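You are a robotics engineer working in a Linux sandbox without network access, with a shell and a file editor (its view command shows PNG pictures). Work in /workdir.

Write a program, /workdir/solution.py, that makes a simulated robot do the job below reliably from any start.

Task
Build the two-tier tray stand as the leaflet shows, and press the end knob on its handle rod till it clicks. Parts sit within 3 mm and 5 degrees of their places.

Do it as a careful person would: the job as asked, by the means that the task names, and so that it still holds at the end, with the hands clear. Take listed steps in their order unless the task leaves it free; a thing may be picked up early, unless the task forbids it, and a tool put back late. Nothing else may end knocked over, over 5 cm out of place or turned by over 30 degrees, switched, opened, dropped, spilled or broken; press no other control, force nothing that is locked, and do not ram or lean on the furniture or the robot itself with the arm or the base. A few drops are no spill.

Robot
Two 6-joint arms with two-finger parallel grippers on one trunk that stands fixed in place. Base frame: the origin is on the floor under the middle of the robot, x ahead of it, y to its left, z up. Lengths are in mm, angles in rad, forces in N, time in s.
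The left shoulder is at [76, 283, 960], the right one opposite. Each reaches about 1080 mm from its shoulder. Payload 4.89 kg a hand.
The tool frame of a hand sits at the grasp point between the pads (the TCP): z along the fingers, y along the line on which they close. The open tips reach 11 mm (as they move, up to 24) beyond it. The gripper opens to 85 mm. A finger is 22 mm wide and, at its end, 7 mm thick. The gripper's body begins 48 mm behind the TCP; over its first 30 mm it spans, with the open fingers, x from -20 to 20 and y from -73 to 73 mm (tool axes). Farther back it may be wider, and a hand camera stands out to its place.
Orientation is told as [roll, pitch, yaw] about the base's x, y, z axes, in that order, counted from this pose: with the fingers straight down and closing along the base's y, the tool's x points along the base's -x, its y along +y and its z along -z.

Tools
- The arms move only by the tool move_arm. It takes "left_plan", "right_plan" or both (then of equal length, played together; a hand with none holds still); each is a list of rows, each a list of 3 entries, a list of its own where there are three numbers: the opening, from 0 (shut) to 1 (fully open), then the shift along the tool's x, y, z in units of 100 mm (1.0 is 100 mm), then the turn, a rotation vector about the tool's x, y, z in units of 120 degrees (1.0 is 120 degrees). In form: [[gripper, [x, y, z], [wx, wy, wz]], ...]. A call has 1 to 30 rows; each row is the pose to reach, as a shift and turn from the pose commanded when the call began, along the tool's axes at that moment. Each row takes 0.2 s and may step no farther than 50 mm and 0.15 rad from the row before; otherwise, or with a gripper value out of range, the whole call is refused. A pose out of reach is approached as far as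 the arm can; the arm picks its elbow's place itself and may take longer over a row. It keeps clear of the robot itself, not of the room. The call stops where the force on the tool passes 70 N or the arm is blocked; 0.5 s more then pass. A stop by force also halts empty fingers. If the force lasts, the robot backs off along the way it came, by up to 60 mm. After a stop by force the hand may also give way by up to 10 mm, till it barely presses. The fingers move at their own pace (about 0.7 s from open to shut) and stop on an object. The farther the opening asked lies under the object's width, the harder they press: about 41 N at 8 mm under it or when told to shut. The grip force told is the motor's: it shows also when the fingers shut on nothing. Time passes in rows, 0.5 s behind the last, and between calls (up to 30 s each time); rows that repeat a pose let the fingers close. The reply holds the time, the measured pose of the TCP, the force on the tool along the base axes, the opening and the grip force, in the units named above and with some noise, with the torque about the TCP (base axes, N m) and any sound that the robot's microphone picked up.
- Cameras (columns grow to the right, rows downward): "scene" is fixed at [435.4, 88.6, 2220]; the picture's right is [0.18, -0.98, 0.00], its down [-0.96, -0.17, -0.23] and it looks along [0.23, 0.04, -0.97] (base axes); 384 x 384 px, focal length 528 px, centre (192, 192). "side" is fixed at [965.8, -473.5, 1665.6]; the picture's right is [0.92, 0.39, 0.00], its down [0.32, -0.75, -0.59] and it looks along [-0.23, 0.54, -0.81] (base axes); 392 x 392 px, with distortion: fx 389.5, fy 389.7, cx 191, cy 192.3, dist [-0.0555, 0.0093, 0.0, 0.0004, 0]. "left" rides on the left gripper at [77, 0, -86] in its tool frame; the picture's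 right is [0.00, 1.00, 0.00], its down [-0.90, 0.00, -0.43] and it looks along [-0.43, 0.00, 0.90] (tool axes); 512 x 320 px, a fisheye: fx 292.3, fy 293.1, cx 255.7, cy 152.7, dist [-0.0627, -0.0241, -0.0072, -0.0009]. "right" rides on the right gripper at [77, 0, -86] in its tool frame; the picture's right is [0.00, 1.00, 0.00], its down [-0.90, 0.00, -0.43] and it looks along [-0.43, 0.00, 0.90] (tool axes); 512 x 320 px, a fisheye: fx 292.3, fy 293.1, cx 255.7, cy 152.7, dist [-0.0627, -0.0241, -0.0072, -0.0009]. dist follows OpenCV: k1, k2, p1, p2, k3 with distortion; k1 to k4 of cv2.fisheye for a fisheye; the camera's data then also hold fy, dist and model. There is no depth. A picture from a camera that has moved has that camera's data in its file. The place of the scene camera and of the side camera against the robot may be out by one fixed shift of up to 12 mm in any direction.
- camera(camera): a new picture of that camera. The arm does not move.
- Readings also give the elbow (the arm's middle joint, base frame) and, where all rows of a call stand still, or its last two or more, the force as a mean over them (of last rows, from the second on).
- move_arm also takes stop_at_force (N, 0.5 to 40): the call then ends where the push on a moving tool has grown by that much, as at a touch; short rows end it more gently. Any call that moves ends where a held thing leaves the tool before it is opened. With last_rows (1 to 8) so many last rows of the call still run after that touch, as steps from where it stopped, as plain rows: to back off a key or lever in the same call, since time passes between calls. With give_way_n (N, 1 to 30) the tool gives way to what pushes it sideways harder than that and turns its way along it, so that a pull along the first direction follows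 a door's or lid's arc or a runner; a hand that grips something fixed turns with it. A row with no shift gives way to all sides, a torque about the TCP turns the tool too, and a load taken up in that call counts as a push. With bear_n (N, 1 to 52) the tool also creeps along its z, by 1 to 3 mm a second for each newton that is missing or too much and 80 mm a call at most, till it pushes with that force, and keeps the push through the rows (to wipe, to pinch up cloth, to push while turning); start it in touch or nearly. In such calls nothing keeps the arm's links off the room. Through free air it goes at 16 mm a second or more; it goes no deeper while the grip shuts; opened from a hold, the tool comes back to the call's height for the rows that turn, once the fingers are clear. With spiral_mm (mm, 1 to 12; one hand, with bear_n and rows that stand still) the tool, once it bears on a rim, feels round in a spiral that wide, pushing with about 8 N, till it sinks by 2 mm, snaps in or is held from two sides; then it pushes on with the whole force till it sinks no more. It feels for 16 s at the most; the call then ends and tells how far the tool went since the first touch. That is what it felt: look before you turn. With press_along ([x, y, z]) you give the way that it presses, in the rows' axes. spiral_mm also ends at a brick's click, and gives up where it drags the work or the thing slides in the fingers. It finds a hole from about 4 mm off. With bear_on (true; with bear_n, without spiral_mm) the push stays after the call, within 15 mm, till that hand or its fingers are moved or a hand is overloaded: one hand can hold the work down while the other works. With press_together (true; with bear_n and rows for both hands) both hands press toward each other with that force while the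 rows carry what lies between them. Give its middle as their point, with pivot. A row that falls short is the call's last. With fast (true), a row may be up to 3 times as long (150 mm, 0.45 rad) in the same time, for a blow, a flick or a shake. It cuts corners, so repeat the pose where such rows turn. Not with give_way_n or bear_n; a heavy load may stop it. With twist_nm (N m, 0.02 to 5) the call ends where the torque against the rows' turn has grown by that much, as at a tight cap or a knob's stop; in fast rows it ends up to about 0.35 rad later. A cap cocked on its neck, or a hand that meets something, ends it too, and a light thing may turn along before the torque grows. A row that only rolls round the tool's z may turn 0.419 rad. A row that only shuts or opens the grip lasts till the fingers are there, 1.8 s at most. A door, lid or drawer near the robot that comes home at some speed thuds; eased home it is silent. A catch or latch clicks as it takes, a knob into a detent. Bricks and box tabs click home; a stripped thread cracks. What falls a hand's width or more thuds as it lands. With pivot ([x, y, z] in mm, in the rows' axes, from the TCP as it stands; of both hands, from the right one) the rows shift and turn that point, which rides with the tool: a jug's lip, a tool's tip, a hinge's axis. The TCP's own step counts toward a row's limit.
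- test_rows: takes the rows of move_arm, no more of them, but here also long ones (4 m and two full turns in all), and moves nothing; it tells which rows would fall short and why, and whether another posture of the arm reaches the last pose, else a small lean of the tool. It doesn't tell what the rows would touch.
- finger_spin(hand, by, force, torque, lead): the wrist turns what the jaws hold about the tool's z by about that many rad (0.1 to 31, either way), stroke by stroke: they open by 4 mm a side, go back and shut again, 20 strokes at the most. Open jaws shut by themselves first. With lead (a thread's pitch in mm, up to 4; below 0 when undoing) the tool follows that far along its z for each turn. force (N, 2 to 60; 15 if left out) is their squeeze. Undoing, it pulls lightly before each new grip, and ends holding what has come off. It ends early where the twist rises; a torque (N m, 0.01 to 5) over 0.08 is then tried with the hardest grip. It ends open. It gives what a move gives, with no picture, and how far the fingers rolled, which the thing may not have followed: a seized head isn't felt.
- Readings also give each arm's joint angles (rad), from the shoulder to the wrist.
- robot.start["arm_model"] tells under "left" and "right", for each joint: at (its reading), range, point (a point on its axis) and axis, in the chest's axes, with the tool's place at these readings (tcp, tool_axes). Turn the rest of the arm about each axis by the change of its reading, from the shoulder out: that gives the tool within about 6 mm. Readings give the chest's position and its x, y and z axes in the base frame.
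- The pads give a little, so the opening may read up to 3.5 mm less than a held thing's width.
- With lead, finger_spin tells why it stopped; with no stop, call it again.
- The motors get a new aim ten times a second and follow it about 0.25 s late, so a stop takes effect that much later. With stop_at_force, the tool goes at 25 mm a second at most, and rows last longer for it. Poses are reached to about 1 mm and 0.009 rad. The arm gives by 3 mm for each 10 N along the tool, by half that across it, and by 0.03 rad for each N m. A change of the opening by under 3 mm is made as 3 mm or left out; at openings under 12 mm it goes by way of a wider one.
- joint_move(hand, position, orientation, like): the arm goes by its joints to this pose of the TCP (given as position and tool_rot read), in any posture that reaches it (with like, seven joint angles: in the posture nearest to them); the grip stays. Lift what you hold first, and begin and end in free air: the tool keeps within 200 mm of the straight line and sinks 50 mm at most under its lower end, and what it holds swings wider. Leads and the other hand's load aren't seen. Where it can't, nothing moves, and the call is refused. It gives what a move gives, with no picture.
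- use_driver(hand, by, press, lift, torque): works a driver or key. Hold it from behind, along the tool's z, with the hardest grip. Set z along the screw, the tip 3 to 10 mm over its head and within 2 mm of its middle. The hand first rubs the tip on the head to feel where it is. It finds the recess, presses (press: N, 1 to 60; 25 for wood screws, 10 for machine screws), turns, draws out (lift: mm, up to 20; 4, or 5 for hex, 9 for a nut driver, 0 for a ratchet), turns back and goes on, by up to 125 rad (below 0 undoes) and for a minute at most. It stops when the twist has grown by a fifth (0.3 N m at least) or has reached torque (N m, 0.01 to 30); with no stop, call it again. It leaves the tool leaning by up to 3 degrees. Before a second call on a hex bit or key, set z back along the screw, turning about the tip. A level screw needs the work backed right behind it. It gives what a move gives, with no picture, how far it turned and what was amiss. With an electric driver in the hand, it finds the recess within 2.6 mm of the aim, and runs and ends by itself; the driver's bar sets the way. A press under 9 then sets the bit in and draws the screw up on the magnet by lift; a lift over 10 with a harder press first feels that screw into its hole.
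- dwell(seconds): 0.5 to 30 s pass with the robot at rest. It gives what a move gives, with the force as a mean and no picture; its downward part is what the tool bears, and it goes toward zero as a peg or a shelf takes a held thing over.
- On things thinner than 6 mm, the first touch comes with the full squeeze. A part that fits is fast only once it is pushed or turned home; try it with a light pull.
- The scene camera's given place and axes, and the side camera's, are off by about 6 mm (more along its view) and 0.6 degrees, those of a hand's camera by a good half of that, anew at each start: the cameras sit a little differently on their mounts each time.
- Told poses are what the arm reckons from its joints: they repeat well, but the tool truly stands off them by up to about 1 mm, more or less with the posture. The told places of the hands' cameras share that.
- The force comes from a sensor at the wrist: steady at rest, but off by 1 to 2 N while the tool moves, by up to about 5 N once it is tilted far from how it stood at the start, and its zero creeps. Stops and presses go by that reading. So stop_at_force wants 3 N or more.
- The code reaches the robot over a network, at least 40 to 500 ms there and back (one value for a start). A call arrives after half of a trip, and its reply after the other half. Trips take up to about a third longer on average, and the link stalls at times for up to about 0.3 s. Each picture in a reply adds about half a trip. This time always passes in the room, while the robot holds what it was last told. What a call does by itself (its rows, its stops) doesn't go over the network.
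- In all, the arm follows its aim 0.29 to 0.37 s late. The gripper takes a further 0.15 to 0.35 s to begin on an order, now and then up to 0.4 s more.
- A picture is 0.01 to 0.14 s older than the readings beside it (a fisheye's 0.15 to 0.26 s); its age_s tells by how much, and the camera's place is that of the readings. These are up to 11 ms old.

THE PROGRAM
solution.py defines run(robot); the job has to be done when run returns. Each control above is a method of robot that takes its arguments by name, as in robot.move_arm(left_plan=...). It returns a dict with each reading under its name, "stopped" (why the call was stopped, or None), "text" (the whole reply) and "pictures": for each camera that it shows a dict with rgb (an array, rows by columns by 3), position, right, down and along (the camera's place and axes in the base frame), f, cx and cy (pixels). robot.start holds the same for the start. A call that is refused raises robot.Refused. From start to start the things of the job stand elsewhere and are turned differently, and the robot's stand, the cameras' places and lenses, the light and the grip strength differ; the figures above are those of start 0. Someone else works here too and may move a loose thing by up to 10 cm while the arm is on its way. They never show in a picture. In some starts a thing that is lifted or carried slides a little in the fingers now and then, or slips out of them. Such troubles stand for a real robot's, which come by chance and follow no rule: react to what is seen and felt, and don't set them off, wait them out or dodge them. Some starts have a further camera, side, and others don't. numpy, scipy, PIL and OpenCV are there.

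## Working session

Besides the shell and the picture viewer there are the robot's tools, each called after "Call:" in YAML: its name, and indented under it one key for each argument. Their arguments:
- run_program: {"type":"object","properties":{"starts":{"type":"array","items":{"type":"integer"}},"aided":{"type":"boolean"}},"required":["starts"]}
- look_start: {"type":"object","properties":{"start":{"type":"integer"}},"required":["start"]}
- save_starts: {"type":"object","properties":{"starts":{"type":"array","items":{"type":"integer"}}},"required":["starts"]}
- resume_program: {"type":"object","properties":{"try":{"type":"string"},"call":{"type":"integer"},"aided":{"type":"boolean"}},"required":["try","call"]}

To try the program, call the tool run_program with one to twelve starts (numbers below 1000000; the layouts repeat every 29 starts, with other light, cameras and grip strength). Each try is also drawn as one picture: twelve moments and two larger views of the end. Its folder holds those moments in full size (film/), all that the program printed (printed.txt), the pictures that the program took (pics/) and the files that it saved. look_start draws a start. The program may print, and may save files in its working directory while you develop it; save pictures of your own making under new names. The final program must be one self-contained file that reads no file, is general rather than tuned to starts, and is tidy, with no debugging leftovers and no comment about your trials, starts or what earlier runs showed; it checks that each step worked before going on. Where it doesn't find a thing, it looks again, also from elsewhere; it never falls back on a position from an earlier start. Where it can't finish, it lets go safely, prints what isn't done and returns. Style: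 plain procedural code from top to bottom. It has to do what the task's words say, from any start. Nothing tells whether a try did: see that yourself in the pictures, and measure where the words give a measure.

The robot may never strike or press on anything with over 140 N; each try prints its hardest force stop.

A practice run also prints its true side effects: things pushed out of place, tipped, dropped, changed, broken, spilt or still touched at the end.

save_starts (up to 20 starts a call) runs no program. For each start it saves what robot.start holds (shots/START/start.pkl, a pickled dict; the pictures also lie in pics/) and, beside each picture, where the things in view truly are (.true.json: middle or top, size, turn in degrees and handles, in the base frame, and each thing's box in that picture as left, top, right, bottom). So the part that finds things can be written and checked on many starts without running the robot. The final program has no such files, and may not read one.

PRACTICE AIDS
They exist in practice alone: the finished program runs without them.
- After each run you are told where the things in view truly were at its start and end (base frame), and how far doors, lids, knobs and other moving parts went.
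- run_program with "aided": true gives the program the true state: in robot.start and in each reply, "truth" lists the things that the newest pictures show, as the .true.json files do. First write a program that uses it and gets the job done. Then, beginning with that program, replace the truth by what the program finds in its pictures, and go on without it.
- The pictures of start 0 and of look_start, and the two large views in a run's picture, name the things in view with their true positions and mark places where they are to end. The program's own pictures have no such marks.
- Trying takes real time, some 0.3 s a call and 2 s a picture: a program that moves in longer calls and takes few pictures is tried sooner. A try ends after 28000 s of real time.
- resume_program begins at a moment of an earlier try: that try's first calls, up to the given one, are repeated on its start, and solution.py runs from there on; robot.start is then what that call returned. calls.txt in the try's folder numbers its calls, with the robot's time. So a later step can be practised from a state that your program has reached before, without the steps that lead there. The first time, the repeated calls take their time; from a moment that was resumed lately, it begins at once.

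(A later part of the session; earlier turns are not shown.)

```bash
cd /workdir && wc -l src/*.py && cat src/p1_base.py src/p2_vision.py
```

```text
   64 src/dev.py
  203 src/p1_base.py
  315 src/p2_vision.py
  207 src/p3_motion.py
  255 src/p4_world.py
  176 src/p5_handling.py
  349 src/p6_steps.py
   57 src/p7_run.py
 1626 total
"""Build the two-tier tray stand and press the end knob on its handle rod.

Lengths are in mm, angles in rad, poses are 4 x 4 matrices in the base frame.
The stand's frame lies under the middle of the wide tray: x across it, y along it, z up.
"""
import cv2
import numpy as np
from scipy.ndimage import gaussian_filter1d, maximum_filter1d
from scipy.optimize import least_squares
from scipy.spatial import cKDTree
from scipy.spatial.transform import Rotation

# ---------------------------------------------------------------- the kit

TRAY_HEIGHT, TRAY_WALL, TRAY_FLOOR, TRAY_END = 36.0, 9.0, 6.0, 125.0
TRAY_SIDE = {"wide": 85.0, "narrow": 60.0}
SLOT = 130.5                                   # from a tray's middle to the middle of a slot
FOOT, SHOULDER, HOLE, TOP = 32.0, 121.0, 202.0, 221.0   # along an upright, from its lower end
SHAFT, ROD = 285.0, 309.0                      # along the rod, from its tip
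KNOB = 23.0
WALL_GAP = 50.0                                # from the table's left edge to the wall
X, Y, Z = np.eye(3)
RANDOM = np.random.default_rng(0)


# ---------------------------------------------------------------- poses

def pose(place=(0, 0, 0), axes=np.eye(3)):
    T = np.eye(4)
    T[:3, :3], T[:3, 3] = axes, place
    return T


def shift(x=0.0, y=0.0, z=0.0):
    return pose((x, y, z))


def turn(vector):
    return pose(axes=Rotation.from_rotvec(np.asarray(vector, float)).as_matrix())


def turn_of(T):
    return Rotation.from_matrix(T[:3, :3]).as_rotvec()


def inverse(T):
    return pose(-T[:3, :3].T @ T[:3, 3], T[:3, :3].T)


def at(T, points=(0, 0, 0)):
    return np.asarray(points, float) @ T[:3, :3].T + T[:3, 3]


def unit(v):
    v = np.asarray(v, float)
    return v / (np.linalg.norm(v, axis=-1, keepdims=True) + 1e-12)


def heading(v):
    return np.arctan2(v[1], v[0])


def wrap(angle, period=2 * np.pi):
    return (angle + period / 2) % period - period / 2


def swing(a, b):
    """The shortest turn that takes direction a to direction b."""
    axis = np.cross(a, b)
    return turn(unit(axis) * np.arctan2(np.linalg.norm(axis), np.dot(a, b)))


def moved(T, step, pivot):
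    """T shifted by step[:3] and turned by step[3:] about a pivot, all in base axes."""
    return pose(pivot + step[:3]) @ turn(step[3:]) @ pose(-pivot) @ T


# ---------------------------------------------------------------- models of the parts

def line_points(a, b, normal_a, normal_b):
    """Points on an edge: place, tangent and the normals of the two faces that meet there."""
    a, b = np.array(a, float), np.array(b, float)
    count = max(2, int(np.linalg.norm(b - a) / 2.5))
    places = a + np.linspace(1.5, np.linalg.norm(b - a) - 1.5, count)[:, None] * unit(b - a)
    return np.hstack([places, np.tile(np.r_[unit(b - a), normal_a, normal_b], (count, 1))])


def prism_edges(outline, low, high, facing=(-1, 1), hollow=False):
    """Edges of an anticlockwise outline drawn out along z."""
    corners = np.array([(x, y, 0) for x, y in outline], float)
    normals = np.cross(unit(np.roll(corners, -1, 0) - corners), Z) * (-1 if hollow else 1)
    edges = []
    for a, b, n, before in zip(corners, np.roll(corners, -1, 0), normals, np.roll(normals, 1, 0)):
        edges.append(line_points(a + low * Z, b + low * Z, n, facing[0] * Z))
        edges.append(line_points(a + high * Z, b + high * Z, n, facing[1] * Z))
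        edges.append(line_points(a + low * Z, a + high * Z, n, before))
    return edges


def ring_points(centre, radius, normal_a, normal_b):
    """Points on a circle about z; the normals are given as (outward, along z)."""
    angles = np.arange(24) * np.pi / 12
    out = np.c_[np.cos(angles), np.sin(angles), 0 * angles]
    normals = [unit(n[0] * out + n[1] * Z) for n in (normal_a, normal_b)]
    return np.hstack([centre + radius * out, np.cross(Z, out)] + normals)


def rectangle(x, y, middle=0.0):
    return [(x, middle - y), (x, middle + y), (-x, middle + y), (-x, middle - y)]


def tray_model(side):
    half = [(side, -TRAY_END), (side, TRAY_END), (25, TRAY_END), (25, 143.5), (-25, 143.5), (-25, TRAY_END)]
    edges = prism_edges(half + [(-x, -y) for x, y in half], 0, TRAY_HEIGHT)
    inner, end = side - TRAY_WALL, TRAY_END - TRAY_WALL
    edges += prism_edges(rectangle(inner, end), TRAY_FLOOR, TRAY_HEIGHT, (1, 1), hollow=True)[1::3]
    boxes = [((-side, -TRAY_END, 0), (side, TRAY_END, TRAY_FLOOR))]
    for s in (-1, 1):
        rims = prism_edges(rectangle(15.5, 5.5, s * SLOT), 0, TRAY_HEIGHT, hollow=True)
        edges += rims[0::3] + rims[1::3]
        boxes += [((s * inner, -TRAY_END, 0), (s * side, TRAY_END, TRAY_HEIGHT)),
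                  ((-side, s * end, 0), (side, s * TRAY_END, TRAY_HEIGHT)),
                  ((-25, s * TRAY_END, 0), (25, s * 143.5, TRAY_HEIGHT))]
    return dict(edges=edges, boxes=boxes, barrels=[], middle=np.array([0, 0, TRAY_HEIGHT / 2]))


def upright_model():
    half = [(15, 2), (15, FOOT), (23, FOOT), (23, SHOULDER), (15, SHOULDER), (15, TOP - 2)]
    edges = prism_edges(half + [(-x, y) for x, y in half[::-1]], -5, 5)
    edges += [ring_points(np.array([0, HOLE, 5 * s]), 6.4, (-1, 0), (0, s)) for s in (-1, 1)]
    stood_up = np.kron(np.eye(4), turn(X * np.pi / 2)[:3, :3].T)
    ends = prism_edges(rectangle(13, 3), 0, TOP)
    return dict(edges=[e @ stood_up for e in edges] + ends[0::3] + ends[1::3], barrels=[], middle=TOP / 2 * Z,
                boxes=[((-15, -5, 2), (15, 5, TOP - 2)), ((-23, -5, FOOT), (23, 5, SHOULDER))])


def turned_model(profile):
    """A part turned about z, from its profile of (height, radius)."""
    steps = np.diff(np.array(profile, float), axis=0)
    normals = [(0, -1)] + [(dz, -dr) for dz, dr in steps] + [(0, 1)]
    edges = [ring_points(z * Z, r, normals[i], normals[i + 1]) for i, (z, r) in enumerate(profile)]
    barrels = [(a[0], b[0], a[1]) for a, b in zip(profile, profile[1:]) if a[1] == b[1]]
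    return dict(edges=edges, barrels=barrels, middle=profile[-1][0] / 2 * Z,
                boxes=[((-r, -r, low), (r, r, high)) for low, high, r in barrels])


MODELS = {
    "wide": tray_model(TRAY_SIDE["wide"]),
    "narrow": tray_model(TRAY_SIDE["narrow"]),
    "upright": upright_model(),
    "rod": turned_model([(0, 4.0), (2, 5.85), (SHAFT, 5.85), (SHAFT, 13), (ROD - 4, 13), (ROD, 9)]),
    "knob": turned_model([(0, 6.5), (3, 13), (KNOB - 4, 13), (KNOB, 9)]),
}

SEATS = {
    "wide": np.eye(4),
    "left upright": shift(0, SLOT, TRAY_HEIGHT - FOOT),
    "right upright": shift(0, -SLOT, TRAY_HEIGHT - FOOT),
    "narrow": shift(z=TRAY_HEIGHT - FOOT + SHOULDER),
    "rod": shift(0, SLOT + 5 - SHAFT, TRAY_HEIGHT - FOOT + HOLE) @ swing(Z, Y),
    "knob": shift(0, -SLOT - 8, TRAY_HEIGHT - FOOT + HOLE) @ swing(Z, -Y),
}


def kind_of(name):
    return name.split()[-1]


def stand_model(names):
    """The trays and uprights among these parts as one body, each at its seat."""
    edges, boxes = [], []
    for name in names:
        model, place = MODELS[kind_of(name)], at(SEATS[name])
        if not model["barrels"]:
            edges += [e + np.r_[place, np.zeros(9)] for e in model["edges"]]
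            boxes += [np.array(box) + place for box in model["boxes"]]
    return dict(edges=edges, boxes=boxes, barrels=[], middle=MODELS["wide"]["middle"])


def finger_reach(opening):
    """How far the finger tips reach beyond the TCP."""
    return np.sqrt(57.0 ** 2 - (opening / 2 - 5) ** 2) - 33.0


def hand_boxes(opening):
    """The gripper and its wrist in the tool frame."""
    half, tip = opening / 2, finger_reach(opening)
    boxes = [((-20, -half - 31, -78), (20, half + 31, -48)), ((-39, -45, -170), (39, 45, -70)),
             ((-50, -50, -290), (50, 50, -170))]
    for s in (-1, 1):
        boxes += [((-11, s * half, tip - 38), (11, s * (half + 8), tip)),
                  ((-14, s * half, tip - 52), (14, s * (half + 17), tip - 22)),
                  ((-20, s * half, -60), (20, s * (half + 31), tip - 42))]
    return boxes


def box_points(boxes, step=np.inf):
    """Points all through the boxes, about a step apart; their corners alone without a step."""
    return np.vstack([np.stack(np.meshgrid(*[np.linspace(a, b, 2 + int(abs(b - a) / step)) for a, b in zip(*box)]), -1).reshape(-1, 3)
                      for box in boxes])


HAND_CORNERS = box_points(hand_boxes(85))


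# ---------------------------------------------------------------- pictures

def project(view, points):
    """Pixels of base-frame points; those that the camera cannot see land far outside the picture."""
    lens = view["lens"]
    x, y, z = np.moveaxis(at(inverse(view["T"]), points), -1, 0)
    k = lens.get("dist", np.zeros(5))
    off_axis = np.hypot(x, y) + 1e-9
    angle = np.arctan2(off_axis, z)
    if lens.get("model") == "fisheye":
        a2, limit = angle ** 2, 1.02
        scale = angle * (1 + a2 * (k[0] + a2 * (k[1] + a2 * (k[2] + a2 * k[3])))) / off_axis
    else:
        r2, limit = np.tan(angle) ** 2, 0.8
        scale = (1 + r2 * (k[0] + r2 * k[1])) / np.maximum(z, 1e-6)
    pixels = np.stack([lens["f"] * x * scale + lens["cx"], lens.get("fy", lens["f"]) * y * scale + lens["cy"]], -1)
    return np.where((angle < limit)[..., None], pixels, -1000.0)


def in_picture(view, pixels, margin=4):
    rows, columns = view["rgb"].shape[:2]
    return np.all((pixels > margin) & (pixels < np.array([columns, rows]) - 1 - margin), -1)


def read_pixels(image, pixels):
    return cv2.remap(image, pixels.astype(np.float32), None, cv2.INTER_LINEAR, borderMode=cv2.BORDER_REPLICATE)


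def make_view(picture, mount, hands, tint=None):
    """A picture with its camera, the hands that hide things in it, and its maps of wood and table."""
    rgb = picture["rgb"].astype(np.float32)
    smooth = cv2.GaussianBlur(rgb, (0, 0), 0.7)
    red, green, blue = np.moveaxis(np.log(smooth + 6), -1, 0)
    lit = smooth[..., 1] > 50
    if tint is None:
        greenish = lit & (blue < green) & (smooth[..., 1] < 240)
        table = greenish & (red - green < np.percentile((red - green)[greenish], 30))
        tint = np.float32([np.median((red - green)[table]), np.median((red - blue)[table])])
    redder, warmer = red - green - tint[0], red - blue - tint[1]
    glare = np.clip((smooth[..., 0] - 235) / 15, 0, 1)
    wood = np.clip((warmer - 0.2 + 0.14 * glare) / (0.14 - 0.08 * glare), 0, 1)
    table = np.clip((0.12 - redder) / 0.06, 0, 1) * lit * (1 - glare)
    warm = np.clip((warmer - 0.03 + 0.05 * glare) / 0.07, 0, 1) * (1 - table)
    around = cv2.blur(table * green, (121, 121)) + 0.01 * np.median(green[table > 0.5])
    pale = wood * np.clip((green - around / (cv2.blur(table, (121, 121)) + 0.01) + 0.1) / 0.2, 0, 1)
    axes = np.column_stack([picture[name] for name in ("right", "down", "along")])
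    told = pose(picture["position"], Rotation.from_matrix(axes).as_matrix())
    return dict(rgb=rgb, wood=wood, warm=warm, pale=pale, table=table, tint=tint, T=told @ mount, hands=hands,
                lens={k: v for k, v in picture.items() if k != "rgb"})


def crosses_boxes(T, boxes, points, eye, margin):
    """Which sight lines from the points to the eye pass through boxes given in the frame T."""
    back = inverse(T)
    start = at(back, points)
    way = at(back, eye) - start + 1e-9
    hit = np.zeros(len(points), bool)
    for corners in boxes:
        a = (np.min(corners, 0) - margin - start) / way
        b = (np.max(corners, 0) + margin - start) / way
        hit |= np.maximum(np.minimum(a, b).max(1), 0) < np.minimum(np.maximum(a, b).min(1), 1)
    return hit


def crosses_barrels(T, barrels, points, eye):
    back = inverse(T)
    start = at(back, points)
    way = at(back, eye) - start + 1e-9
    hit = np.zeros(len(points), bool)
    for low, high, radius in barrels:
        a, b = (low + 0.1 - start[:, 2]) / way[:, 2], (high - 0.1 - start[:, 2]) / way[:, 2]
        first, last = np.maximum(np.minimum(a, b), 0), np.minimum(np.maximum(a, b), 1)
        nearest = np.clip(-(start[:, :2] * way[:, :2]).sum(1) / (way[:, :2] ** 2).sum(1), first, last)
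        hit |= (first < last) & (np.linalg.norm(start[:, :2] + nearest[:, None] * way[:, :2], axis=1) < radius - 0.15)
    return hit


def hidden(view, points, parts):
    eye = at(view["T"])
    hit = np.zeros(len(points), bool)
    for T, opening in view["hands"]:
        hit |= crosses_boxes(T, hand_boxes(opening), points, eye, 2.5)
    for part in parts:
        model = MODELS[part["kind"]]
        if model["barrels"]:
            hit |= crosses_barrels(part["T"], model["barrels"], points, eye)
        else:
            hit |= crosses_boxes(part["T"], model["boxes"], points, eye, -0.05)
    return hit


# ---------------------------------------------------------------- fitting models to edges

def make_part(kind, T, spread, twist, pivot=None):
    """A part believed to be at T, within spread (mm) and twist (rad) about the pivot, along base axes."""
    return dict(kind=kind, T=T, guess=T, sigma=np.r_[np.ones(3) * spread, np.ones(3) * twist],
                pivot=MODELS[kind]["middle"] if pivot is None else at(inverse(T), pivot), score=0.0, seen=0)


def visible_edges(view, part, parts):
    """The part's edge points that show in the view, with their pixels and normals in the picture."""
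    model, T = MODELS[part["kind"]], part["T"]
    eye = at(inverse(T), at(view["T"]))
    edges = list(model["edges"])
    for low, high, radius in model["barrels"]:
        aside = np.arccos(min(radius / (np.hypot(eye[0], eye[1]) + 1e-9), 1))
        for s in (-1, 1):
            out = turn(Z * (heading(eye) + s * aside))[:3, 0]
            round_it = 0.5 * np.cross(Z, out)
            edges.append(line_points(low * Z + radius * out, high * Z + radius * out, out + round_it, out - round_it))
    line = np.concatenate([np.full(len(e), i) for i, e in enumerate(edges)])
    place, tangent, normal_a, normal_b = np.hsplit(np.vstack(edges), 4)
    facing_a, facing_b = ((n * (eye - place)).sum(1) > 0 for n in (normal_a, normal_b))
    points = at(T, place)
    pixels = project(view, points)
    keep = np.flatnonzero((facing_a | facing_b) & in_picture(view, pixels))
    keep = keep[~hidden(view, at(T, (place + 0.1 * (normal_a + normal_b))[keep]), parts)]
    points, pixels = points[keep], pixels[keep]
    slope = np.stack([(project(view, points + 0.01 * axis) - pixels) / 0.01 for axis in (X, Y, Z)], -1)
    along = np.einsum("nij,nj->ni", slope, tangent[keep] @ T[:3, :3].T)
    normal = unit(along)[:, ::-1] * (1, -1)
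    outward = np.einsum("nij,nj->ni", slope, (normal_a + normal_b)[keep] @ T[:3, :3].T)
    normal *= np.where((normal * outward).sum(1) < 0, -1, 1)[:, None]
    return dict(points=points, pixels=pixels, normal=normal, gain=np.einsum("ni,nij->nj", normal, slope),
                outline=(facing_a != facing_b)[keep], line=line[keep],
                weight=np.clip(np.linalg.norm(along, axis=1), 0.05, 1.0))


def edge_strength(view, edges, offsets):
    """How much each offset along each point's normal looks like an edge of wood."""
    normal = edges["normal"][:, None]
    across = edges["pixels"][:, None] + offsets[:, None] * normal
    sideways = normal[..., ::-1] * (1, -1)
    colour = sum(read_pixels(view["rgb"], across + s * sideways) for s in (-1.2, 0, 1.2)) / 3
    step = offsets[1] - offsets[0]
    change = np.linalg.norm(gaussian_filter1d(colour, 0.7 / step, axis=1, order=1, mode="nearest"), axis=2) / step
    wood = read_pixels(view["warm"], across - 2 * normal)
    wood = np.where(edges["outline"][:, None], wood, np.minimum(wood, read_pixels(view["warm"], across + 2 * normal)))
    level = gaussian_filter1d(colour.mean(2), 2 / step, axis=1, mode="nearest") + 40
    return change, (0.1 + 0.9 * wood) * change / (change + 0.07 * level)


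def lever(edges, pivot):
    """Pixels that each edge point moves for a shift and a turn about the pivot."""
    return np.hstack([edges["gain"], np.cross(edges["points"] - pivot, edges["gain"])])


def search_pose(part, views, parts):
    """Move the part to the pose within its spread whose edges match the pictures best."""
    pivot = at(part["T"], part["pivot"])
    offsets = np.arange(-60.0, 61)
    levers, strengths = [], []
    for view in views:
        edges = visible_edges(view, part, parts)
        if len(edges["line"]):
            weight = edges["weight"] * np.where(edges["outline"], 1.0, 0.6) / np.bincount(edges["line"])[edges["line"]] ** 0.3
            levers.append(lever(edges, pivot))
            strengths.append(edge_strength(view, edges, offsets)[1] ** 2 * weight[:, None])
    if not levers:
        return
    some = RANDOM.permutation(sum(map(len, levers)))[:500]
    levers, strengths = np.vstack(levers)[some], np.vstack(strengths)[some]
    strengths[:, [0, -1]] = 0
    steps = RANDOM.normal(size=(2500, 6)) * part["sigma"]
    for blur in (3.0, 2.5, 2.0, 1.5, 1.0, 1.0, 0.7, 0.7):
        wide = gaussian_filter1d(maximum_filter1d(strengths, 2 * int(blur / 1.5) + 1, axis=1), blur, axis=1)
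        index = np.clip(steps @ levers.T + 60.5, 0, 120).astype(int)
        score = wide[np.arange(len(levers)), index].sum(1) * (1 - 0.004 * ((steps / part["sigma"]) ** 2).sum(1))
        best = steps[np.argsort(-score)[:40]]
        a, b, c = RANDOM.integers(40, size=(3, 900))
        steps = np.vstack([best, best[a] + 0.6 * (best[b] - best[c]) + RANDOM.normal(size=(900, 6)) * part["sigma"] * 0.02 * blur])
    part["T"] = moved(part["T"], best[0], pivot)


def match_edges(view, parts, reach, screens=()):
    """For each part its visible edge points, each with the offset to the edge found and a weight."""
    found = [visible_edges(view, part, [*parts, *screens]) for part in parts]
    pixels, normal = (np.vstack([e[name] for e in found]) for name in ("pixels", "normal"))
    line = np.concatenate([e["line"] + 1000 * i for i, e in enumerate(found)])
    a, b = cKDTree(pixels).query_pairs(5.5, output_type="ndarray").T
    near = (line[a] != line[b]) & (np.abs((normal[a] * normal[b]).sum(1)) > 0.85)
    near &= np.abs(((pixels[a] - pixels[b]) * normal[a]).sum(1)) < 3.5
    crowded = np.zeros(len(line), bool)
    crowded[a[near]] = crowded[b[near]] = True
    offsets = np.arange(-8, 8.1, 0.5)
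    for edges, close in zip(found, np.split(crowded, np.cumsum([len(e["line"]) for e in found])[:-1])):
        edges["offset"] = edges["strength"] = np.zeros(len(close))
        if len(close):
            change, strength = edge_strength(view, edges, offsets)
            peak = (change[:, 1:-1] >= change[:, :-2]) & (change[:, 1:-1] > change[:, 2:])
            merit = peak * strength[:, 1:-1] ** 2 * np.exp(-0.5 * (offsets[1:-1] / reach) ** 2)
            rows, i = np.arange(len(close)), merit.argmax(1) + 1
            left, middle, right = change[rows, i - 1], change[rows, i], change[rows, i + 1]
            edges["offset"] = offsets[i] + np.clip(0.25 * (right - left) / (2 * middle - left - right + 1e-6), -0.5, 0.5)
            edges["strength"] = strength[rows, i] * (merit.max(1) > 0)
        edges["trust"] = edges["weight"] * edges["strength"] ** 2 * np.where(close, 0.25 * edges["outline"], 1.0)
    return found


def refine(parts, views, slack=(0.5, 0.002), mount_slack=(1e-3, 1e-6), reaches=(3.0, 2.0, 1.5, 1.2), screens=()):
    """Fit the parts and the cameras to the edges together.

    Each camera may be off by slack (mm, rad), all alike by mount_slack; that common part is returned.
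    """
    first_view = 6 * len(parts)
    size = first_view + 6 * len(views) + 6
    sigma = np.concatenate([p["sigma"] for p in parts] + [np.repeat(slack, 3)] * len(views) + [np.repeat(mount_slack, 3)])
    state = np.zeros(size)
    for i, p in enumerate(parts):
        state[6 * i:6 * i + 6] = np.r_[at(p["T"], p["pivot"]) - at(p["guess"], p["pivot"]), turn_of(p["T"] @ inverse(p["guess"]))]
    for reach in reaches:
        blocks, errors, trusts, owners, marks = [], [], [], [], []
        for j, view in enumerate(views):
            own = first_view + 6 * j
            step = state[own:own + 6] + state[-6:]
            view = dict(view, T=view["T"] @ pose(step[:3]) @ turn(step[3:]))
            for i, edges in enumerate(match_edges(view, parts, reach, screens)):
                block = np.zeros((len(edges["line"]), size))
                block[:, 6 * i:6 * i + 6] = lever(edges, at(parts[i]["T"], parts[i]["pivot"]))
                block[:, own:own + 6] = block[:, -6:] = -lever(edges, at(view["T"])) @ np.kron(np.eye(2), view["T"][:3, :3])
                blocks.append(block)
                errors.append(edges["offset"])
                trusts.append(edges["trust"])
                owners.append(np.full(len(block), i))
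                marks.append(np.c_[edges["weight"] * np.where(edges["outline"], 1.0, 0.3), edges["strength"]])
        A, error, trust, owner, mark = map(np.concatenate, (blocks, errors, trusts, owners, marks))
        step = np.zeros(size)
        for scale in (reach, reach * 0.7, reach * 0.5, reach * 0.4):
            weight = 4 * trust / (1 + ((error - A @ step) / scale) ** 2) ** 2
            step = np.linalg.solve(A.T @ (A * weight[:, None]) + np.diag(sigma ** -2), A.T @ (weight * error) - state / sigma ** 2)
        state += step
        for i, p in enumerate(parts):
            p["T"] = moved(p["T"], step[6 * i:6 * i + 6], at(p["T"], p["pivot"]))
    agrees = (np.abs(error - A @ step) < 1.1) & (mark[:, 1] > 0.3)
    for i, p in enumerate(parts):
        p["seen"] = mark[owner == i, 0].sum()
        p["score"] = (mark[:, 0] * agrees)[owner == i].sum() / (p["seen"] + 5)
    return pose(state[-6:-3]) @ turn(state[-3:])


def fit(parts, views, search=True, **options):
    """Search for each part whose place is loosely known, then refine them all together."""
    for part in parts:
        others = [p for p in parts if p is not part] + list(options.get("screens", ()))
        loose = max(part["sigma"][:3].max() / 1.2, part["sigma"][3:].max() / 0.02)
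        if search and loose > 1:
            trials = [dict(part) for _ in range(4 if loose > 3 else 2)]
            for trial in trials[1:]:
                search_pose(trial, views, others + [trial])
            for trial in trials:
                refine([trial], views, slack=(0.8, 0.003), reaches=(2.5, 1.5), screens=others)
            part["T"] = max(trials, key=lambda p: p["score"] * (p["seen"] + 5) ** 0.3)["T"]
    return refine(parts, views, **options)


# ---------------------------------------------------------------- finding parts on the table

CELL = 3.0
GRID = np.stack(np.meshgrid(np.arange(450, 1250, CELL), np.arange(-700, 900, CELL), indexing="ij"), -1)


def top_map(view, image, height, screens=()):
    """The image laid on the grid at a height, and which cells are in sight."""
    points = np.dstack([GRID, np.full(GRID.shape[:2], height)])
    pixels = project(view, points)
    known = in_picture(view, pixels, 1)
    known[known] = ~hidden(view, points[known], screens)
    return read_pixels(image, pixels) * known, known


def wood_map(views, kind, heights, screens):
    """Seen from above: 1 where the views show wood at these heights, -1 where one shows the table."""
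    total, count = np.zeros((2,) + GRID.shape[:2], np.float32)
    for view in views:
        if kind in ("upright", "rod"):
            image = view["pale"] - np.maximum(view["table"], view["wood"] - view["pale"])
        else:
            image = view["wood"] - view["table"]
        for height in heights:
            seen, known = top_map(view, image, height, screens)
            weight = known * np.where(seen < 0, 2, 1) / np.linalg.norm(GRID - at(view["T"])[:2], axis=-1).clip(250) ** 2
            total += seen * weight
            count += weight
    return total / (count + 1e-12)


def footprint(kind, T):
    """A template of the part at T seen from above: positive on it, negative in a band round it."""
    model = MODELS[kind]
    half = int(np.linalg.norm(model["middle"] * 2) / 2 / CELL) + 12 if kind not in TRAY_SIDE else 58
    inside = np.zeros((2 * half + 1, 2 * half + 1), np.uint8)
    for box in model["boxes"]:
        cells = (at(T, box_points([box])) - at(T, model["middle"]))[:, 1::-1] / CELL + half
        cv2.fillConvexPoly(inside, cv2.convexHull(np.round(cells * 16).astype(np.int32)), 1, shift=4)
    inside = cv2.erode(inside, np.ones((2, 2), np.uint8))
    band = (cv2.distanceTransform(1 - inside, cv2.DIST_L2, 3) < 4.5) & (inside == 0)
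    return (0.5 * inside / inside.sum() - 0.5 * band / band.sum()).astype(np.float32)


def candidates(views, kind, lying, count, screens):
    """The best places for a part that rests like the pose lying, turned any way about the vertical."""
    model = MODELS[kind]
    middle = at(lying, model["middle"])
    seen = wood_map(views, kind, middle[2] + np.array((-18, 18) if kind in TRAY_SIDE else (0,)), screens)
    degrees = [0] if kind == "knob" else range(0, 180 if kind in TRAY_SIDE else 360, 4)
    poses = [turn(Z * np.radians(d)) @ pose(-middle) @ lying for d in degrees]
    scores = np.array([cv2.filter2D(seen, -1, footprint(kind, T), borderType=cv2.BORDER_CONSTANT) for T in poses])
    best, found = scores.max(0), []
    while len(found) < count and best.max() > 0.4:
        i, j = np.unravel_index(best.argmax(), best.shape)
        found.append((best[i, j], shift(*GRID[i, j], middle[2]) @ poses[scores[:, i, j].argmax()]))
        best[np.linalg.norm(GRID - GRID[i, j], axis=-1) < (30 if kind == "knob" else 70)] = 0
    return found
```

```bash
cd /workdir && cat src/p3_motion.py src/p4_world.py
```

```text
# ---------------------------------------------------------------- the robot

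SIDE = {"left": 1, "right": -1}
OTHER = {"left": "right", "right": "left"}
DOWN = pose(axes=np.diag([-1.0, 1.0, -1.0]))
STATE = {}


class Trouble(Exception):
    """A step did not go as planned."""


def tool(hand):
    reading = STATE["reading"]
    return pose(reading[hand + "_position"], Rotation.from_euler("xyz", reading[hand + "_tool_rot"]).as_matrix()) @ DOWN


def opening(hand):
    return STATE["reading"][hand + "_opening"]


def force(hand):
    return np.array(STATE["reading"][hand + "_wrist_force"], float)


def tool_pose(place, pointing, closing):
    pointing, closing = unit(pointing), unit(closing)
    return pose(place, np.column_stack([np.cross(closing, pointing), closing, pointing]))


def shoulder(hand):
    return np.array([60.0, 420.0 * SIDE[hand], 960.0])


def arm_posture(hand, T):
    """The joints from elbow to wrist for a tool pose, and whether the arm takes that pose with ease."""
    wrist = at(T, (0, 0, -242))
    out = wrist - shoulder(hand)
    across = turn(Z * (heading(out) + SIDE[hand] * np.arcsin(134 / max(np.hypot(*out[:2]), 135))))[:3, 1]
    link = unit(np.cross(T[:3, 2], across))
    corner = wrist - 100 * link
    forearm_end = corner + SIDE[hand] * 134 * across
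    span = np.linalg.norm(forearm_end - shoulder(hand))
    way = unit(forearm_end - shoulder(hand))
    part = min((span ** 2 + 425 ** 2 - 392 ** 2) / (2 * span), 425)
    elbow = shoulder(hand) + part * way + np.sqrt(425 ** 2 - part ** 2) * np.cross(way, across)
    roll = np.arctan2(link @ T[:3, 1], -link @ T[:3, 0])
    easy = 300 < span < 795 and abs(roll) < 2.85 and abs(T[:3, 2] @ across) < 0.93
    return [elbow, forearm_end, corner, wrist], easy


def gap_to_wall(hand, T):
    joints = np.array(arm_posture(hand, T)[0])
    return STATE["wall"] - max(joints[:, 1].max() + 45, at(T, HAND_CORNERS)[:, 1].max(), at(T @ STATE["camera"][hand])[1] + 35)


def reaches(hand, *poses):
    """Whether the arm takes all these tool poses with ease, clear of the table and the wall."""
    for T in poses:
        joints, easy = arm_posture(hand, T)
        if not easy or min(joint[2] for joint in joints) < STATE["table"] + 95 or gap_to_wall(hand, T) < 15:
            return False
    return True


def lean_and_twist(hand, T):
    lean = swing(-Z, T[:3, 2])
    ahead = heading(at(T, (0, 0, -242)) - shoulder(hand))
    return np.r_[turn_of(lean), ahead + wrap(turn_of(inverse(lean) @ T @ DOWN)[2] - ahead)]


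def path(hand, start, end, pace):
    """Poses on a straight line; the tool turns the way round that the wrist allows."""
    a, b = lean_and_twist(hand, start), lean_and_twist(hand, end)
    angle = np.linalg.norm(b[:3] - a[:3]) + abs(b[3] - a[3])
    count = int(max(1, np.ceil(np.linalg.norm(at(end) - at(start)) / pace), np.ceil(angle / min(0.125, pace / 200))))
    poses = []
    for s in np.arange(1, count + 1) / count:
        angles = a + s * (b - a)
        poses.append(pose(at(start) + s * (at(end) - at(start))) @ turn(angles[:3]) @ turn(Z * angles[3]) @ DOWN)
    return poses


def play(plans, **options):
    """One call of move_arm through lists of poses, by hand. Returns why it stopped, or None."""
    rows = {}
    for hand, poses in plans.items():
        steps = [inverse(STATE["aim"][hand]) @ T for T in poses]
        rows[hand + "_plan"] = [[STATE["grip"][hand] / 85, (at(T) / 100).tolist(), (turn_of(T) / np.radians(120)).tolist()]
                                for T in steps]
    reading = STATE["reading"] = STATE["robot"].move_arm(**rows, **options)
    for hand in list(STATE["held"]):
        if opening(hand) < 3 or (hand in plans and "left the tool" in (reading["stopped"] or "")):
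            del STATE["held"][hand]
            STATE["aim"].update({mover: tool(mover) for mover in plans})
            raise Trouble(f"the part slipped out of the {hand} hand")
    for hand, poses in plans.items():
        miss = inverse(poses[-1]) @ tool(hand)
        astray = np.linalg.norm(at(miss)) > 12 or np.linalg.norm(turn_of(miss)) > 0.06
        STATE["aim"][hand] = tool(hand) if reading["stopped"] or astray else poses[-1]
        if astray and not reading["stopped"]:
            return "fell short"
    return reading["stopped"]


def try_move(hand, *targets, pace=40.0, rest=0, **options):
    """Move through the targets, pace mm a row. Returns why it stopped, or None."""
    poses = [STATE["aim"][hand]]
    for target in targets:
        poses += path(hand, poses[-1], target, pace)
    poses = poses[1:] + poses[-1:] * rest
    while poses:
        count = 1
        while count < min(30, len(poses)) and np.linalg.norm(turn_of(inverse(STATE["aim"][hand]) @ poses[count])) < 1.7:
            count += 1
        stopped = play({hand: poses[:count]}, **options)
        if stopped:
            return stopped
        poses = poses[count:]
    return None


def move(hand, *targets, **options):
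    stopped = try_move(hand, *targets, **options)
    if stopped:
        raise Trouble(f"the {hand} hand stopped on its way: {stopped}")


def set_grip(hand, width):
    STATE["grip"][hand] = width
    play({hand: [STATE["aim"][hand]]})
    play({hand: [STATE["aim"][hand]]})


def settle(hand, target, point):
    """Bring the tool to the target as nearly as the arm's small steps allow, most nearly at the given point."""
    held = at(inverse(target), point)
    move(hand, target, pace=8, rest=1)
    for _ in range(6):
        twist = turn_of(target @ inverse(tool(hand)))
        twist *= 0.7 * (np.abs(twist) > 0.0056)
        miss = point - at(tool(hand), held)
        miss *= 0.7 * (np.abs(miss) > 0.58)
        if not twist.any() and not miss.any():
            break
        move(hand, moved(STATE["aim"][hand], np.r_[miss, twist], point), rest=1)


def at_height(T, z):
    return shift(z=z - T[2, 3]) @ T


def travel(hand, target, clear, **options):
    """Go to the target with the TCP no lower than clear while it goes across."""
    start = STATE["aim"][hand]
    move(hand, at_height(start, max(clear, start[2, 3])), at_height(target, max(clear, target[2, 3])), target, **options)


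def home(hand):
    return shift(580, 440 * SIDE[hand], STATE["table"] + 330) @ DOWN


def parked(hand):
    return np.linalg.norm(at(STATE["aim"][hand]) - at(home(hand))) < 8


def park(hand):
    """Up, then out of the other hand's way."""
    start = STATE["aim"][hand]
    if not parked(hand):
        back = pose(60 * unit((shoulder(hand) - at(start)) * (1, 1, 0)) * (start[2, 3] > STATE["table"] + 120))
        move(hand, back @ at_height(start, max(start[2, 3], STATE["table"] + 280)), home(hand))


def look(camera):
    picture = STATE["robot"].camera(camera=camera)["pictures"][camera]
    return view_of(camera, picture)


def view_of(camera, picture):
    hands = [(tool(hand), opening(hand)) for hand in SIDE]
    view = make_view(picture, STATE["mount"].get(camera, np.eye(4)), hands, STATE["tint"].get(camera))
    STATE["tint"][camera] = view["tint"]
    return view


def eye_pose(hand, target, distance, bearing, tilt, roll=0.0):
    """The tool pose whose camera sees the target, above the fingers, along a bearing and a tilt from the vertical."""
    axes = turn(Z * bearing) @ turn(-Y * tilt) @ pose(axes=np.column_stack([Y, X, -Z])) @ turn(-Z * roll)
    return pose(target) @ axes @ shift(z=-distance) @ turn(-X * 0.15) @ inverse(STATE["camera"][hand])


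def viewpoint(hand, target, distance, bearing, tilt, roll=0.0):
    """An eye pose that the arm reaches: leaning over further, or further off, where it has to."""
    for more in np.arange(0, 1.01, 0.05):
        T = eye_pose(hand, target, distance * (1 + 0.6 * more), bearing, tilt + more * max(0.0, 1.2 - tilt), roll)
        T = shift(y=1.4 * min(0, gap_to_wall(hand, T) - 25)) @ T
        if reaches(hand, T):
            break
    return T


def look_from(hand, *targets):
    move(hand, *targets, rest=1)
    return look(hand)


# ---------------------------------------------------------------- where things are

def middle(part):
    return at(part["T"], MODELS[part["kind"]]["middle"])


def level(T):
    """A tray's pose laid level, with x pointing away from the robot."""
    return pose(at(T)) @ turn(Z * wrap(heading(T[:3, 0]), np.pi))


def seat(name):
    return STATE["stand"] @ SEATS[name]


def placed(name):
    """Where a part of the stand was last seen."""
    return STATE["stand"] @ STATE["built"][name]


def built_parts():
    return [make_part(kind_of(name), placed(name), 1.0, 0.01) for name in STATE["built"]]


def convincing(part):
    seen, score = {"knob": (12, 0.56), "rod": (40, 0.66), "upright": (40, 0.62), "stand": (80, 0.55)}.get(part["kind"], (80, 0.66))
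    return part["seen"] > seen and part["score"] > score


def resting_poses(kind):
    """The ways in which a part may lie, at the table's height."""
    flat = turn(Z * np.pi / 2) @ turn(X * np.pi / 2)
    poses = {"upright": [shift(z=21) @ flat], "rod": [shift(z=24) @ turn(Y * np.pi / 2)]}.get(kind, [np.eye(4)])
    return [shift(z=STATE["table"]) @ T for T in poses]


def find(kind, views):
    """The loose parts of this kind that the views show, best first."""
    screens = [p for p in built_parts() if p["kind"] != kind or kind == "upright"]
    found = []
    for lying in resting_poses(kind):
        for match, T in candidates(views, kind, lying, 4, screens):
            part = make_part(kind, T, (5, 5, 1 if kind == "knob" else 3), (0.004, 0.004, 0.03))
            fit([part], views, slack=(1.0, 0.003), screens=screens)
            part["merit"] = part["score"] + match
            note("  candidate", kind, middle(part), match, part["score"], part["seen"])  # DBG
            if convincing(part) and not any(np.linalg.norm(middle(part) - middle(p)) < 25 for p in found):
                found.append(part)
    return sorted(found, key=lambda p: -p["merit"])


def find_wall(views):
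    """The wall stands just beyond the table's left edge."""
    green = sum(top_map(view, view["table"], STATE["table"])[0] > 0.5 for view in views) > 0
    green = cv2.morphologyEx(green.astype(np.uint8), cv2.MORPH_OPEN, np.ones((7, 7), np.uint8))
    _, labels, sizes, _ = cv2.connectedComponentsWithStats(green)
    table = labels == 1 + sizes[1:, cv2.CC_STAT_AREA].argmax()
    return np.percentile([GRID[0, row, 1].max() for row in table if row.any()], 60) + WALL_GAP


def look_down(hand, target, distance, bearing, tilt):
    """A picture of a place from high up."""
    T = viewpoint(hand, target, distance, bearing, tilt)
    STATE["grip"][hand] = 85
    return look_from(hand, at_height(STATE["aim"][hand], max(STATE["aim"][hand][2, 3], T[2, 3] - 40)), T)


def sweep(hand):
    """Pictures of the hand's half of the table."""
    spots = ((720, 390, 0.1), (870, 270, 0.25), (720, 120, 0.1))
    return [look_down(hand, (x, 70 + y * SIDE[hand], STATE["table"]), 440, 0.0, tilt) for x, y, tilt in spots]


def survey():
    """Fresh pictures of the whole table, taken by the empty hands; these end parked."""
    views, hands = [], [hand for hand in SIDE if hand not in STATE["held"]]
    for hand in hands:
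        park(hand)
    for hand in hands:
        views += sweep(hand)
        park(hand)
    STATE["views"], STATE["emptied"] = views, []


def calibrate(hand, tray):
    """Find how the hand's camera really sits, from pictures of the wide tray taken from several sides."""
    ahead = heading(middle(tray) - shoulder(hand))
    views, outlines = [], []
    corners = box_points(MODELS["wide"]["boxes"][1:3])
    for bearing, tilt, roll in ((0.0, 0.3, 1.2), (0.6, 0.75, 0.0), (-0.6, 0.75, 0.0), (0.0, 0.3, -1.2)):
        views.append(look_from(hand, viewpoint(hand, middle(tray), 300, ahead + bearing, tilt, roll)))
        alone = make_part("wide", tray["T"], 6, 0.012)
        fit([alone], views[-1:])
        note("calib", hand, alone["score"], at(alone["T"]), turn_of(alone["T"]))  # DBG
        if not convincing(alone):
            raise Trouble("the wide tray is not where it was seen")
        outlines.append(project(views[-1], at(alone["T"], corners)))
    flat = pose(at(tray["T"])) @ turn(Z * heading(tray["T"][:3, 0]))

    def poses(s):
        return pose(s[:3]) @ turn(s[3:6] / 500), flat @ pose(s[6:9]) @ turn(Z * s[9] / 500)

    def misfit(s):
        mount, T = poses(s)
        pixels = [project(dict(view, T=view["T"] @ mount), at(T, corners)) for view in views]
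        return np.r_[np.ravel(np.subtract(pixels, outlines)), s[:6] / 4]

    mount, T = poses(least_squares(misfit, np.zeros(10)).x)
    for reaches_px in ((3.0, 2.0, 1.5), (2.0, 1.5, 1.2)):
        tray = make_part("wide", level(T), 4, (1e-4, 1e-4, 0.02))
        mount = mount @ refine([tray], [dict(view, T=view["T"] @ mount) for view in views], slack=(0.4, 0.001),
                               mount_slack=(3.0, 0.007), reaches=reaches_px)
        T = tray["T"]
    note("mount", hand, at(mount), turn_of(mount), tray["score"], at(tray["T"]), turn_of(tray["T"]))  # DBG
    if tray["score"] < 0.8:
        raise Trouble("the pictures of the wide tray do not agree")
    return tray, views, mount


def get_bearings():
    """Calibrate both hand cameras, measure the table and look over it."""
    views, heights = [], []
    for hand in SIDE:
        park(hand)
    for hand in SIDE:
        own = sweep(hand)
        trays = find("wide", own) or find("wide", [look("scene")])
        if not trays:
            raise Trouble("the wide tray is not to be seen")
        tray, close, mount = calibrate(hand, trays[0])
        STATE["mount"][hand] = STATE["mount"][hand] @ mount
        views.append([dict(view, T=view["T"] @ mount) for view in own + close])
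        heights.append(tray["T"][2, 3])
        park(hand)
    STATE.update(views=views[0][:3] + views[1][:3], close_views=views[0][3:] + views[1][3:],
                 table=np.mean(heights), stand=level(tray["T"]))
    STATE["wall"] = find_wall(views[0][:3])
    note("wall", STATE["wall"])  # DBG


def cells_of(points):
    return np.clip(np.round((points[..., :2] - GRID[0, 0]) / CELL), 0, np.array(GRID.shape[:2]) - 1).astype(int)


def distance_map(parts):
    """For each grid cell, the distance to the nearest of these parts, seen from above."""
    outside = np.ones(GRID.shape[:2], np.uint8)
    for part in parts:
        for box in MODELS[part["kind"]]["boxes"]:
            cv2.fillConvexPoly(outside, cv2.convexHull(cells_of(at(part["T"], box_points([box])))[:, ::-1].astype(np.int32)), 0)
    return cv2.distanceTransform(outside, cv2.DIST_L2, 3) * CELL


def room_map(views, own=()):
    """For each grid cell, the distance to the nearest thing on the table other than the parts own."""
    free, blocked = np.zeros((2,) + GRID.shape[:2], bool)
    for view in views:
        seen, known = top_map(view, view["table"], STATE["table"] + 1, own)
        free |= seen > 0.5
        blocked |= known
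    beside = distance_map(own)
    free |= (beside < 9) | ((beside < 30) & ~blocked)
    free = cv2.morphologyEx(free.astype(np.uint8), cv2.MORPH_CLOSE, np.ones((3, 3), np.uint8))
    return cv2.distanceTransform(free, cv2.DIST_L2, 5) * CELL


def room_at(room, points):
    return room[tuple(np.moveaxis(cells_of(points), -1, 0))]


def gap_to_built(points, radius=0.0):
    """How far balls round the points stay from what is built so far."""
    gap = 1000.0
    for part in built_parts():
        local = at(inverse(part["T"]), points)
        for box in MODELS[part["kind"]]["boxes"]:
            outside = np.maximum(np.maximum(np.min(box, 0) - local, local - np.max(box, 0)), 0)
            gap = min(gap, (np.linalg.norm(outside, axis=1) - radius).min())
    return gap


def gap_to_stand(hand, T, width):
    """How far the hand, its camera and its wrist stay from what is built so far."""
    joints = arm_posture(hand, T)[0]
    links = np.vstack([np.linspace(a, b, 8) for a, b in zip(joints, joints[1:])])
    own = at(T, box_points(hand_boxes(width), 14))
    return gap_to_built(np.vstack([own, links, at(T @ STATE["camera"][hand])]),
                        np.r_[np.zeros(len(own)), np.full(len(links), 55), 32])


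def body(kind, T):
    return at(T, box_points(MODELS[kind]["boxes"], 9))


# ---------------------------------------------------------------- watching the stand

def watch(hand, spots):
    """The hand's pictures from spots given in the stand's frame: target, distance, bearing, tilt."""
    stand, poses = STATE["stand"], []
    for target, distance, bearing, tilt in spots:
        for further in range(0, 200, 15):
            T = viewpoint(hand, at(stand, target), distance + further, heading(stand[:3, 0]) + bearing, tilt)
            if gap_to_stand(hand, T, 85) > 25:
                break
        poses.append(T)
    poses.sort(key=lambda T: np.linalg.norm(at(T) - at(tool(hand))))
    STATE["grip"][hand] = 85
    views = []
    for T in poses:
        start = STATE["aim"][hand]
        for back in (0, 40, 80, 120):
            way = [start, start @ shift(z=-back), T @ shift(z=-back), T]
            if min(gap_to_stand(hand, S, 85) for S in path(hand, way[1], way[2], 30)) > 20:
                break
        views.append(look_from(hand, *(way[1:] if back else [T])))
    return views


def measure(views, loose=None):
    """Fit the stand and one part that is not yet in it to the views; note where the stand's parts are."""
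    MODELS["stand"] = stand_model(STATE["built"])
    for doubt in (1.0, 3.5):
        stand = make_part("stand", at_height(level(STATE["stand"]), STATE["table"]), (1.5 * doubt, 1.5 * doubt, 1.0),
                          (0.002, 0.002, 0.008 * doubt))
        others = [dict(loose, sigma=loose["sigma"] * doubt)] if loose else []
        fit([stand, *others], views, slack=(0.7, 0.003), screens=[p for p in built_parts() if p["kind"] == "rod"])
        note("  measured", at(stand["T"]), heading(stand["T"][:3, 0]) * 100, [(p["score"], p["seen"]) for p in [stand, *others]])  # DBG
        if all(convincing(p) for p in [stand, *others]):
            break
    else:
        raise Trouble("the parts are not where they should be")
    STATE["stand"] = stand["T"]
    parts = {}
    for name in STATE["built"]:
        spread, twist = {"wide": (0.05, 1e-4), "upright": ((0.3, 0.3, 0.2), (0.006, 0.002, 0.01)),
                         "narrow": ((0.6, 0.6, 0.2), 0.003), "rod": ((0.6, 2.0, 0.4), 0.003)}[kind_of(name)]
        T = placed(name) if name == "rod" else seat(name)
        parts[name] = make_part(kind_of(name), T, spread, twist, None if name == "rod" else at(T))
    fit([*parts.values(), *others], views, slack=(0.7, 0.003), reaches=(2.0, 1.5, 1.2), search=False)
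    STATE["built"] = {name: inverse(stand["T"]) @ part["T"] for name, part in parts.items()}
    note("    parts", {n: (p["score"], int(p["seen"]), at(inverse(seat(n)) @ p["T"], 200 * Z * (p["kind"] == "upright")) - 200 * Z * (p["kind"] == "upright")) for n, p in parts.items()})  # DBG
    return others[0] if loose else None


def check_seat(name, views):
    """Count the part as built once the views show it at its seat."""
    part = measure(views, make_part(kind_of(name), seat(name), 1.5, 0.01))
    centre = MODELS[part["kind"]]["middle"]
    miss = inverse(seat(name)) @ part["T"]
    note("seated", name, at(miss, centre) - centre, turn_of(miss))  # DBG
    if np.linalg.norm(at(miss, centre) - centre) > 2.8 or np.linalg.norm(turn_of(miss)[:2]) > 0.07:
        raise Trouble(f"the {name} does not sit in its place")
    STATE["built"][name] = inverse(STATE["stand"]) @ part["T"]
```

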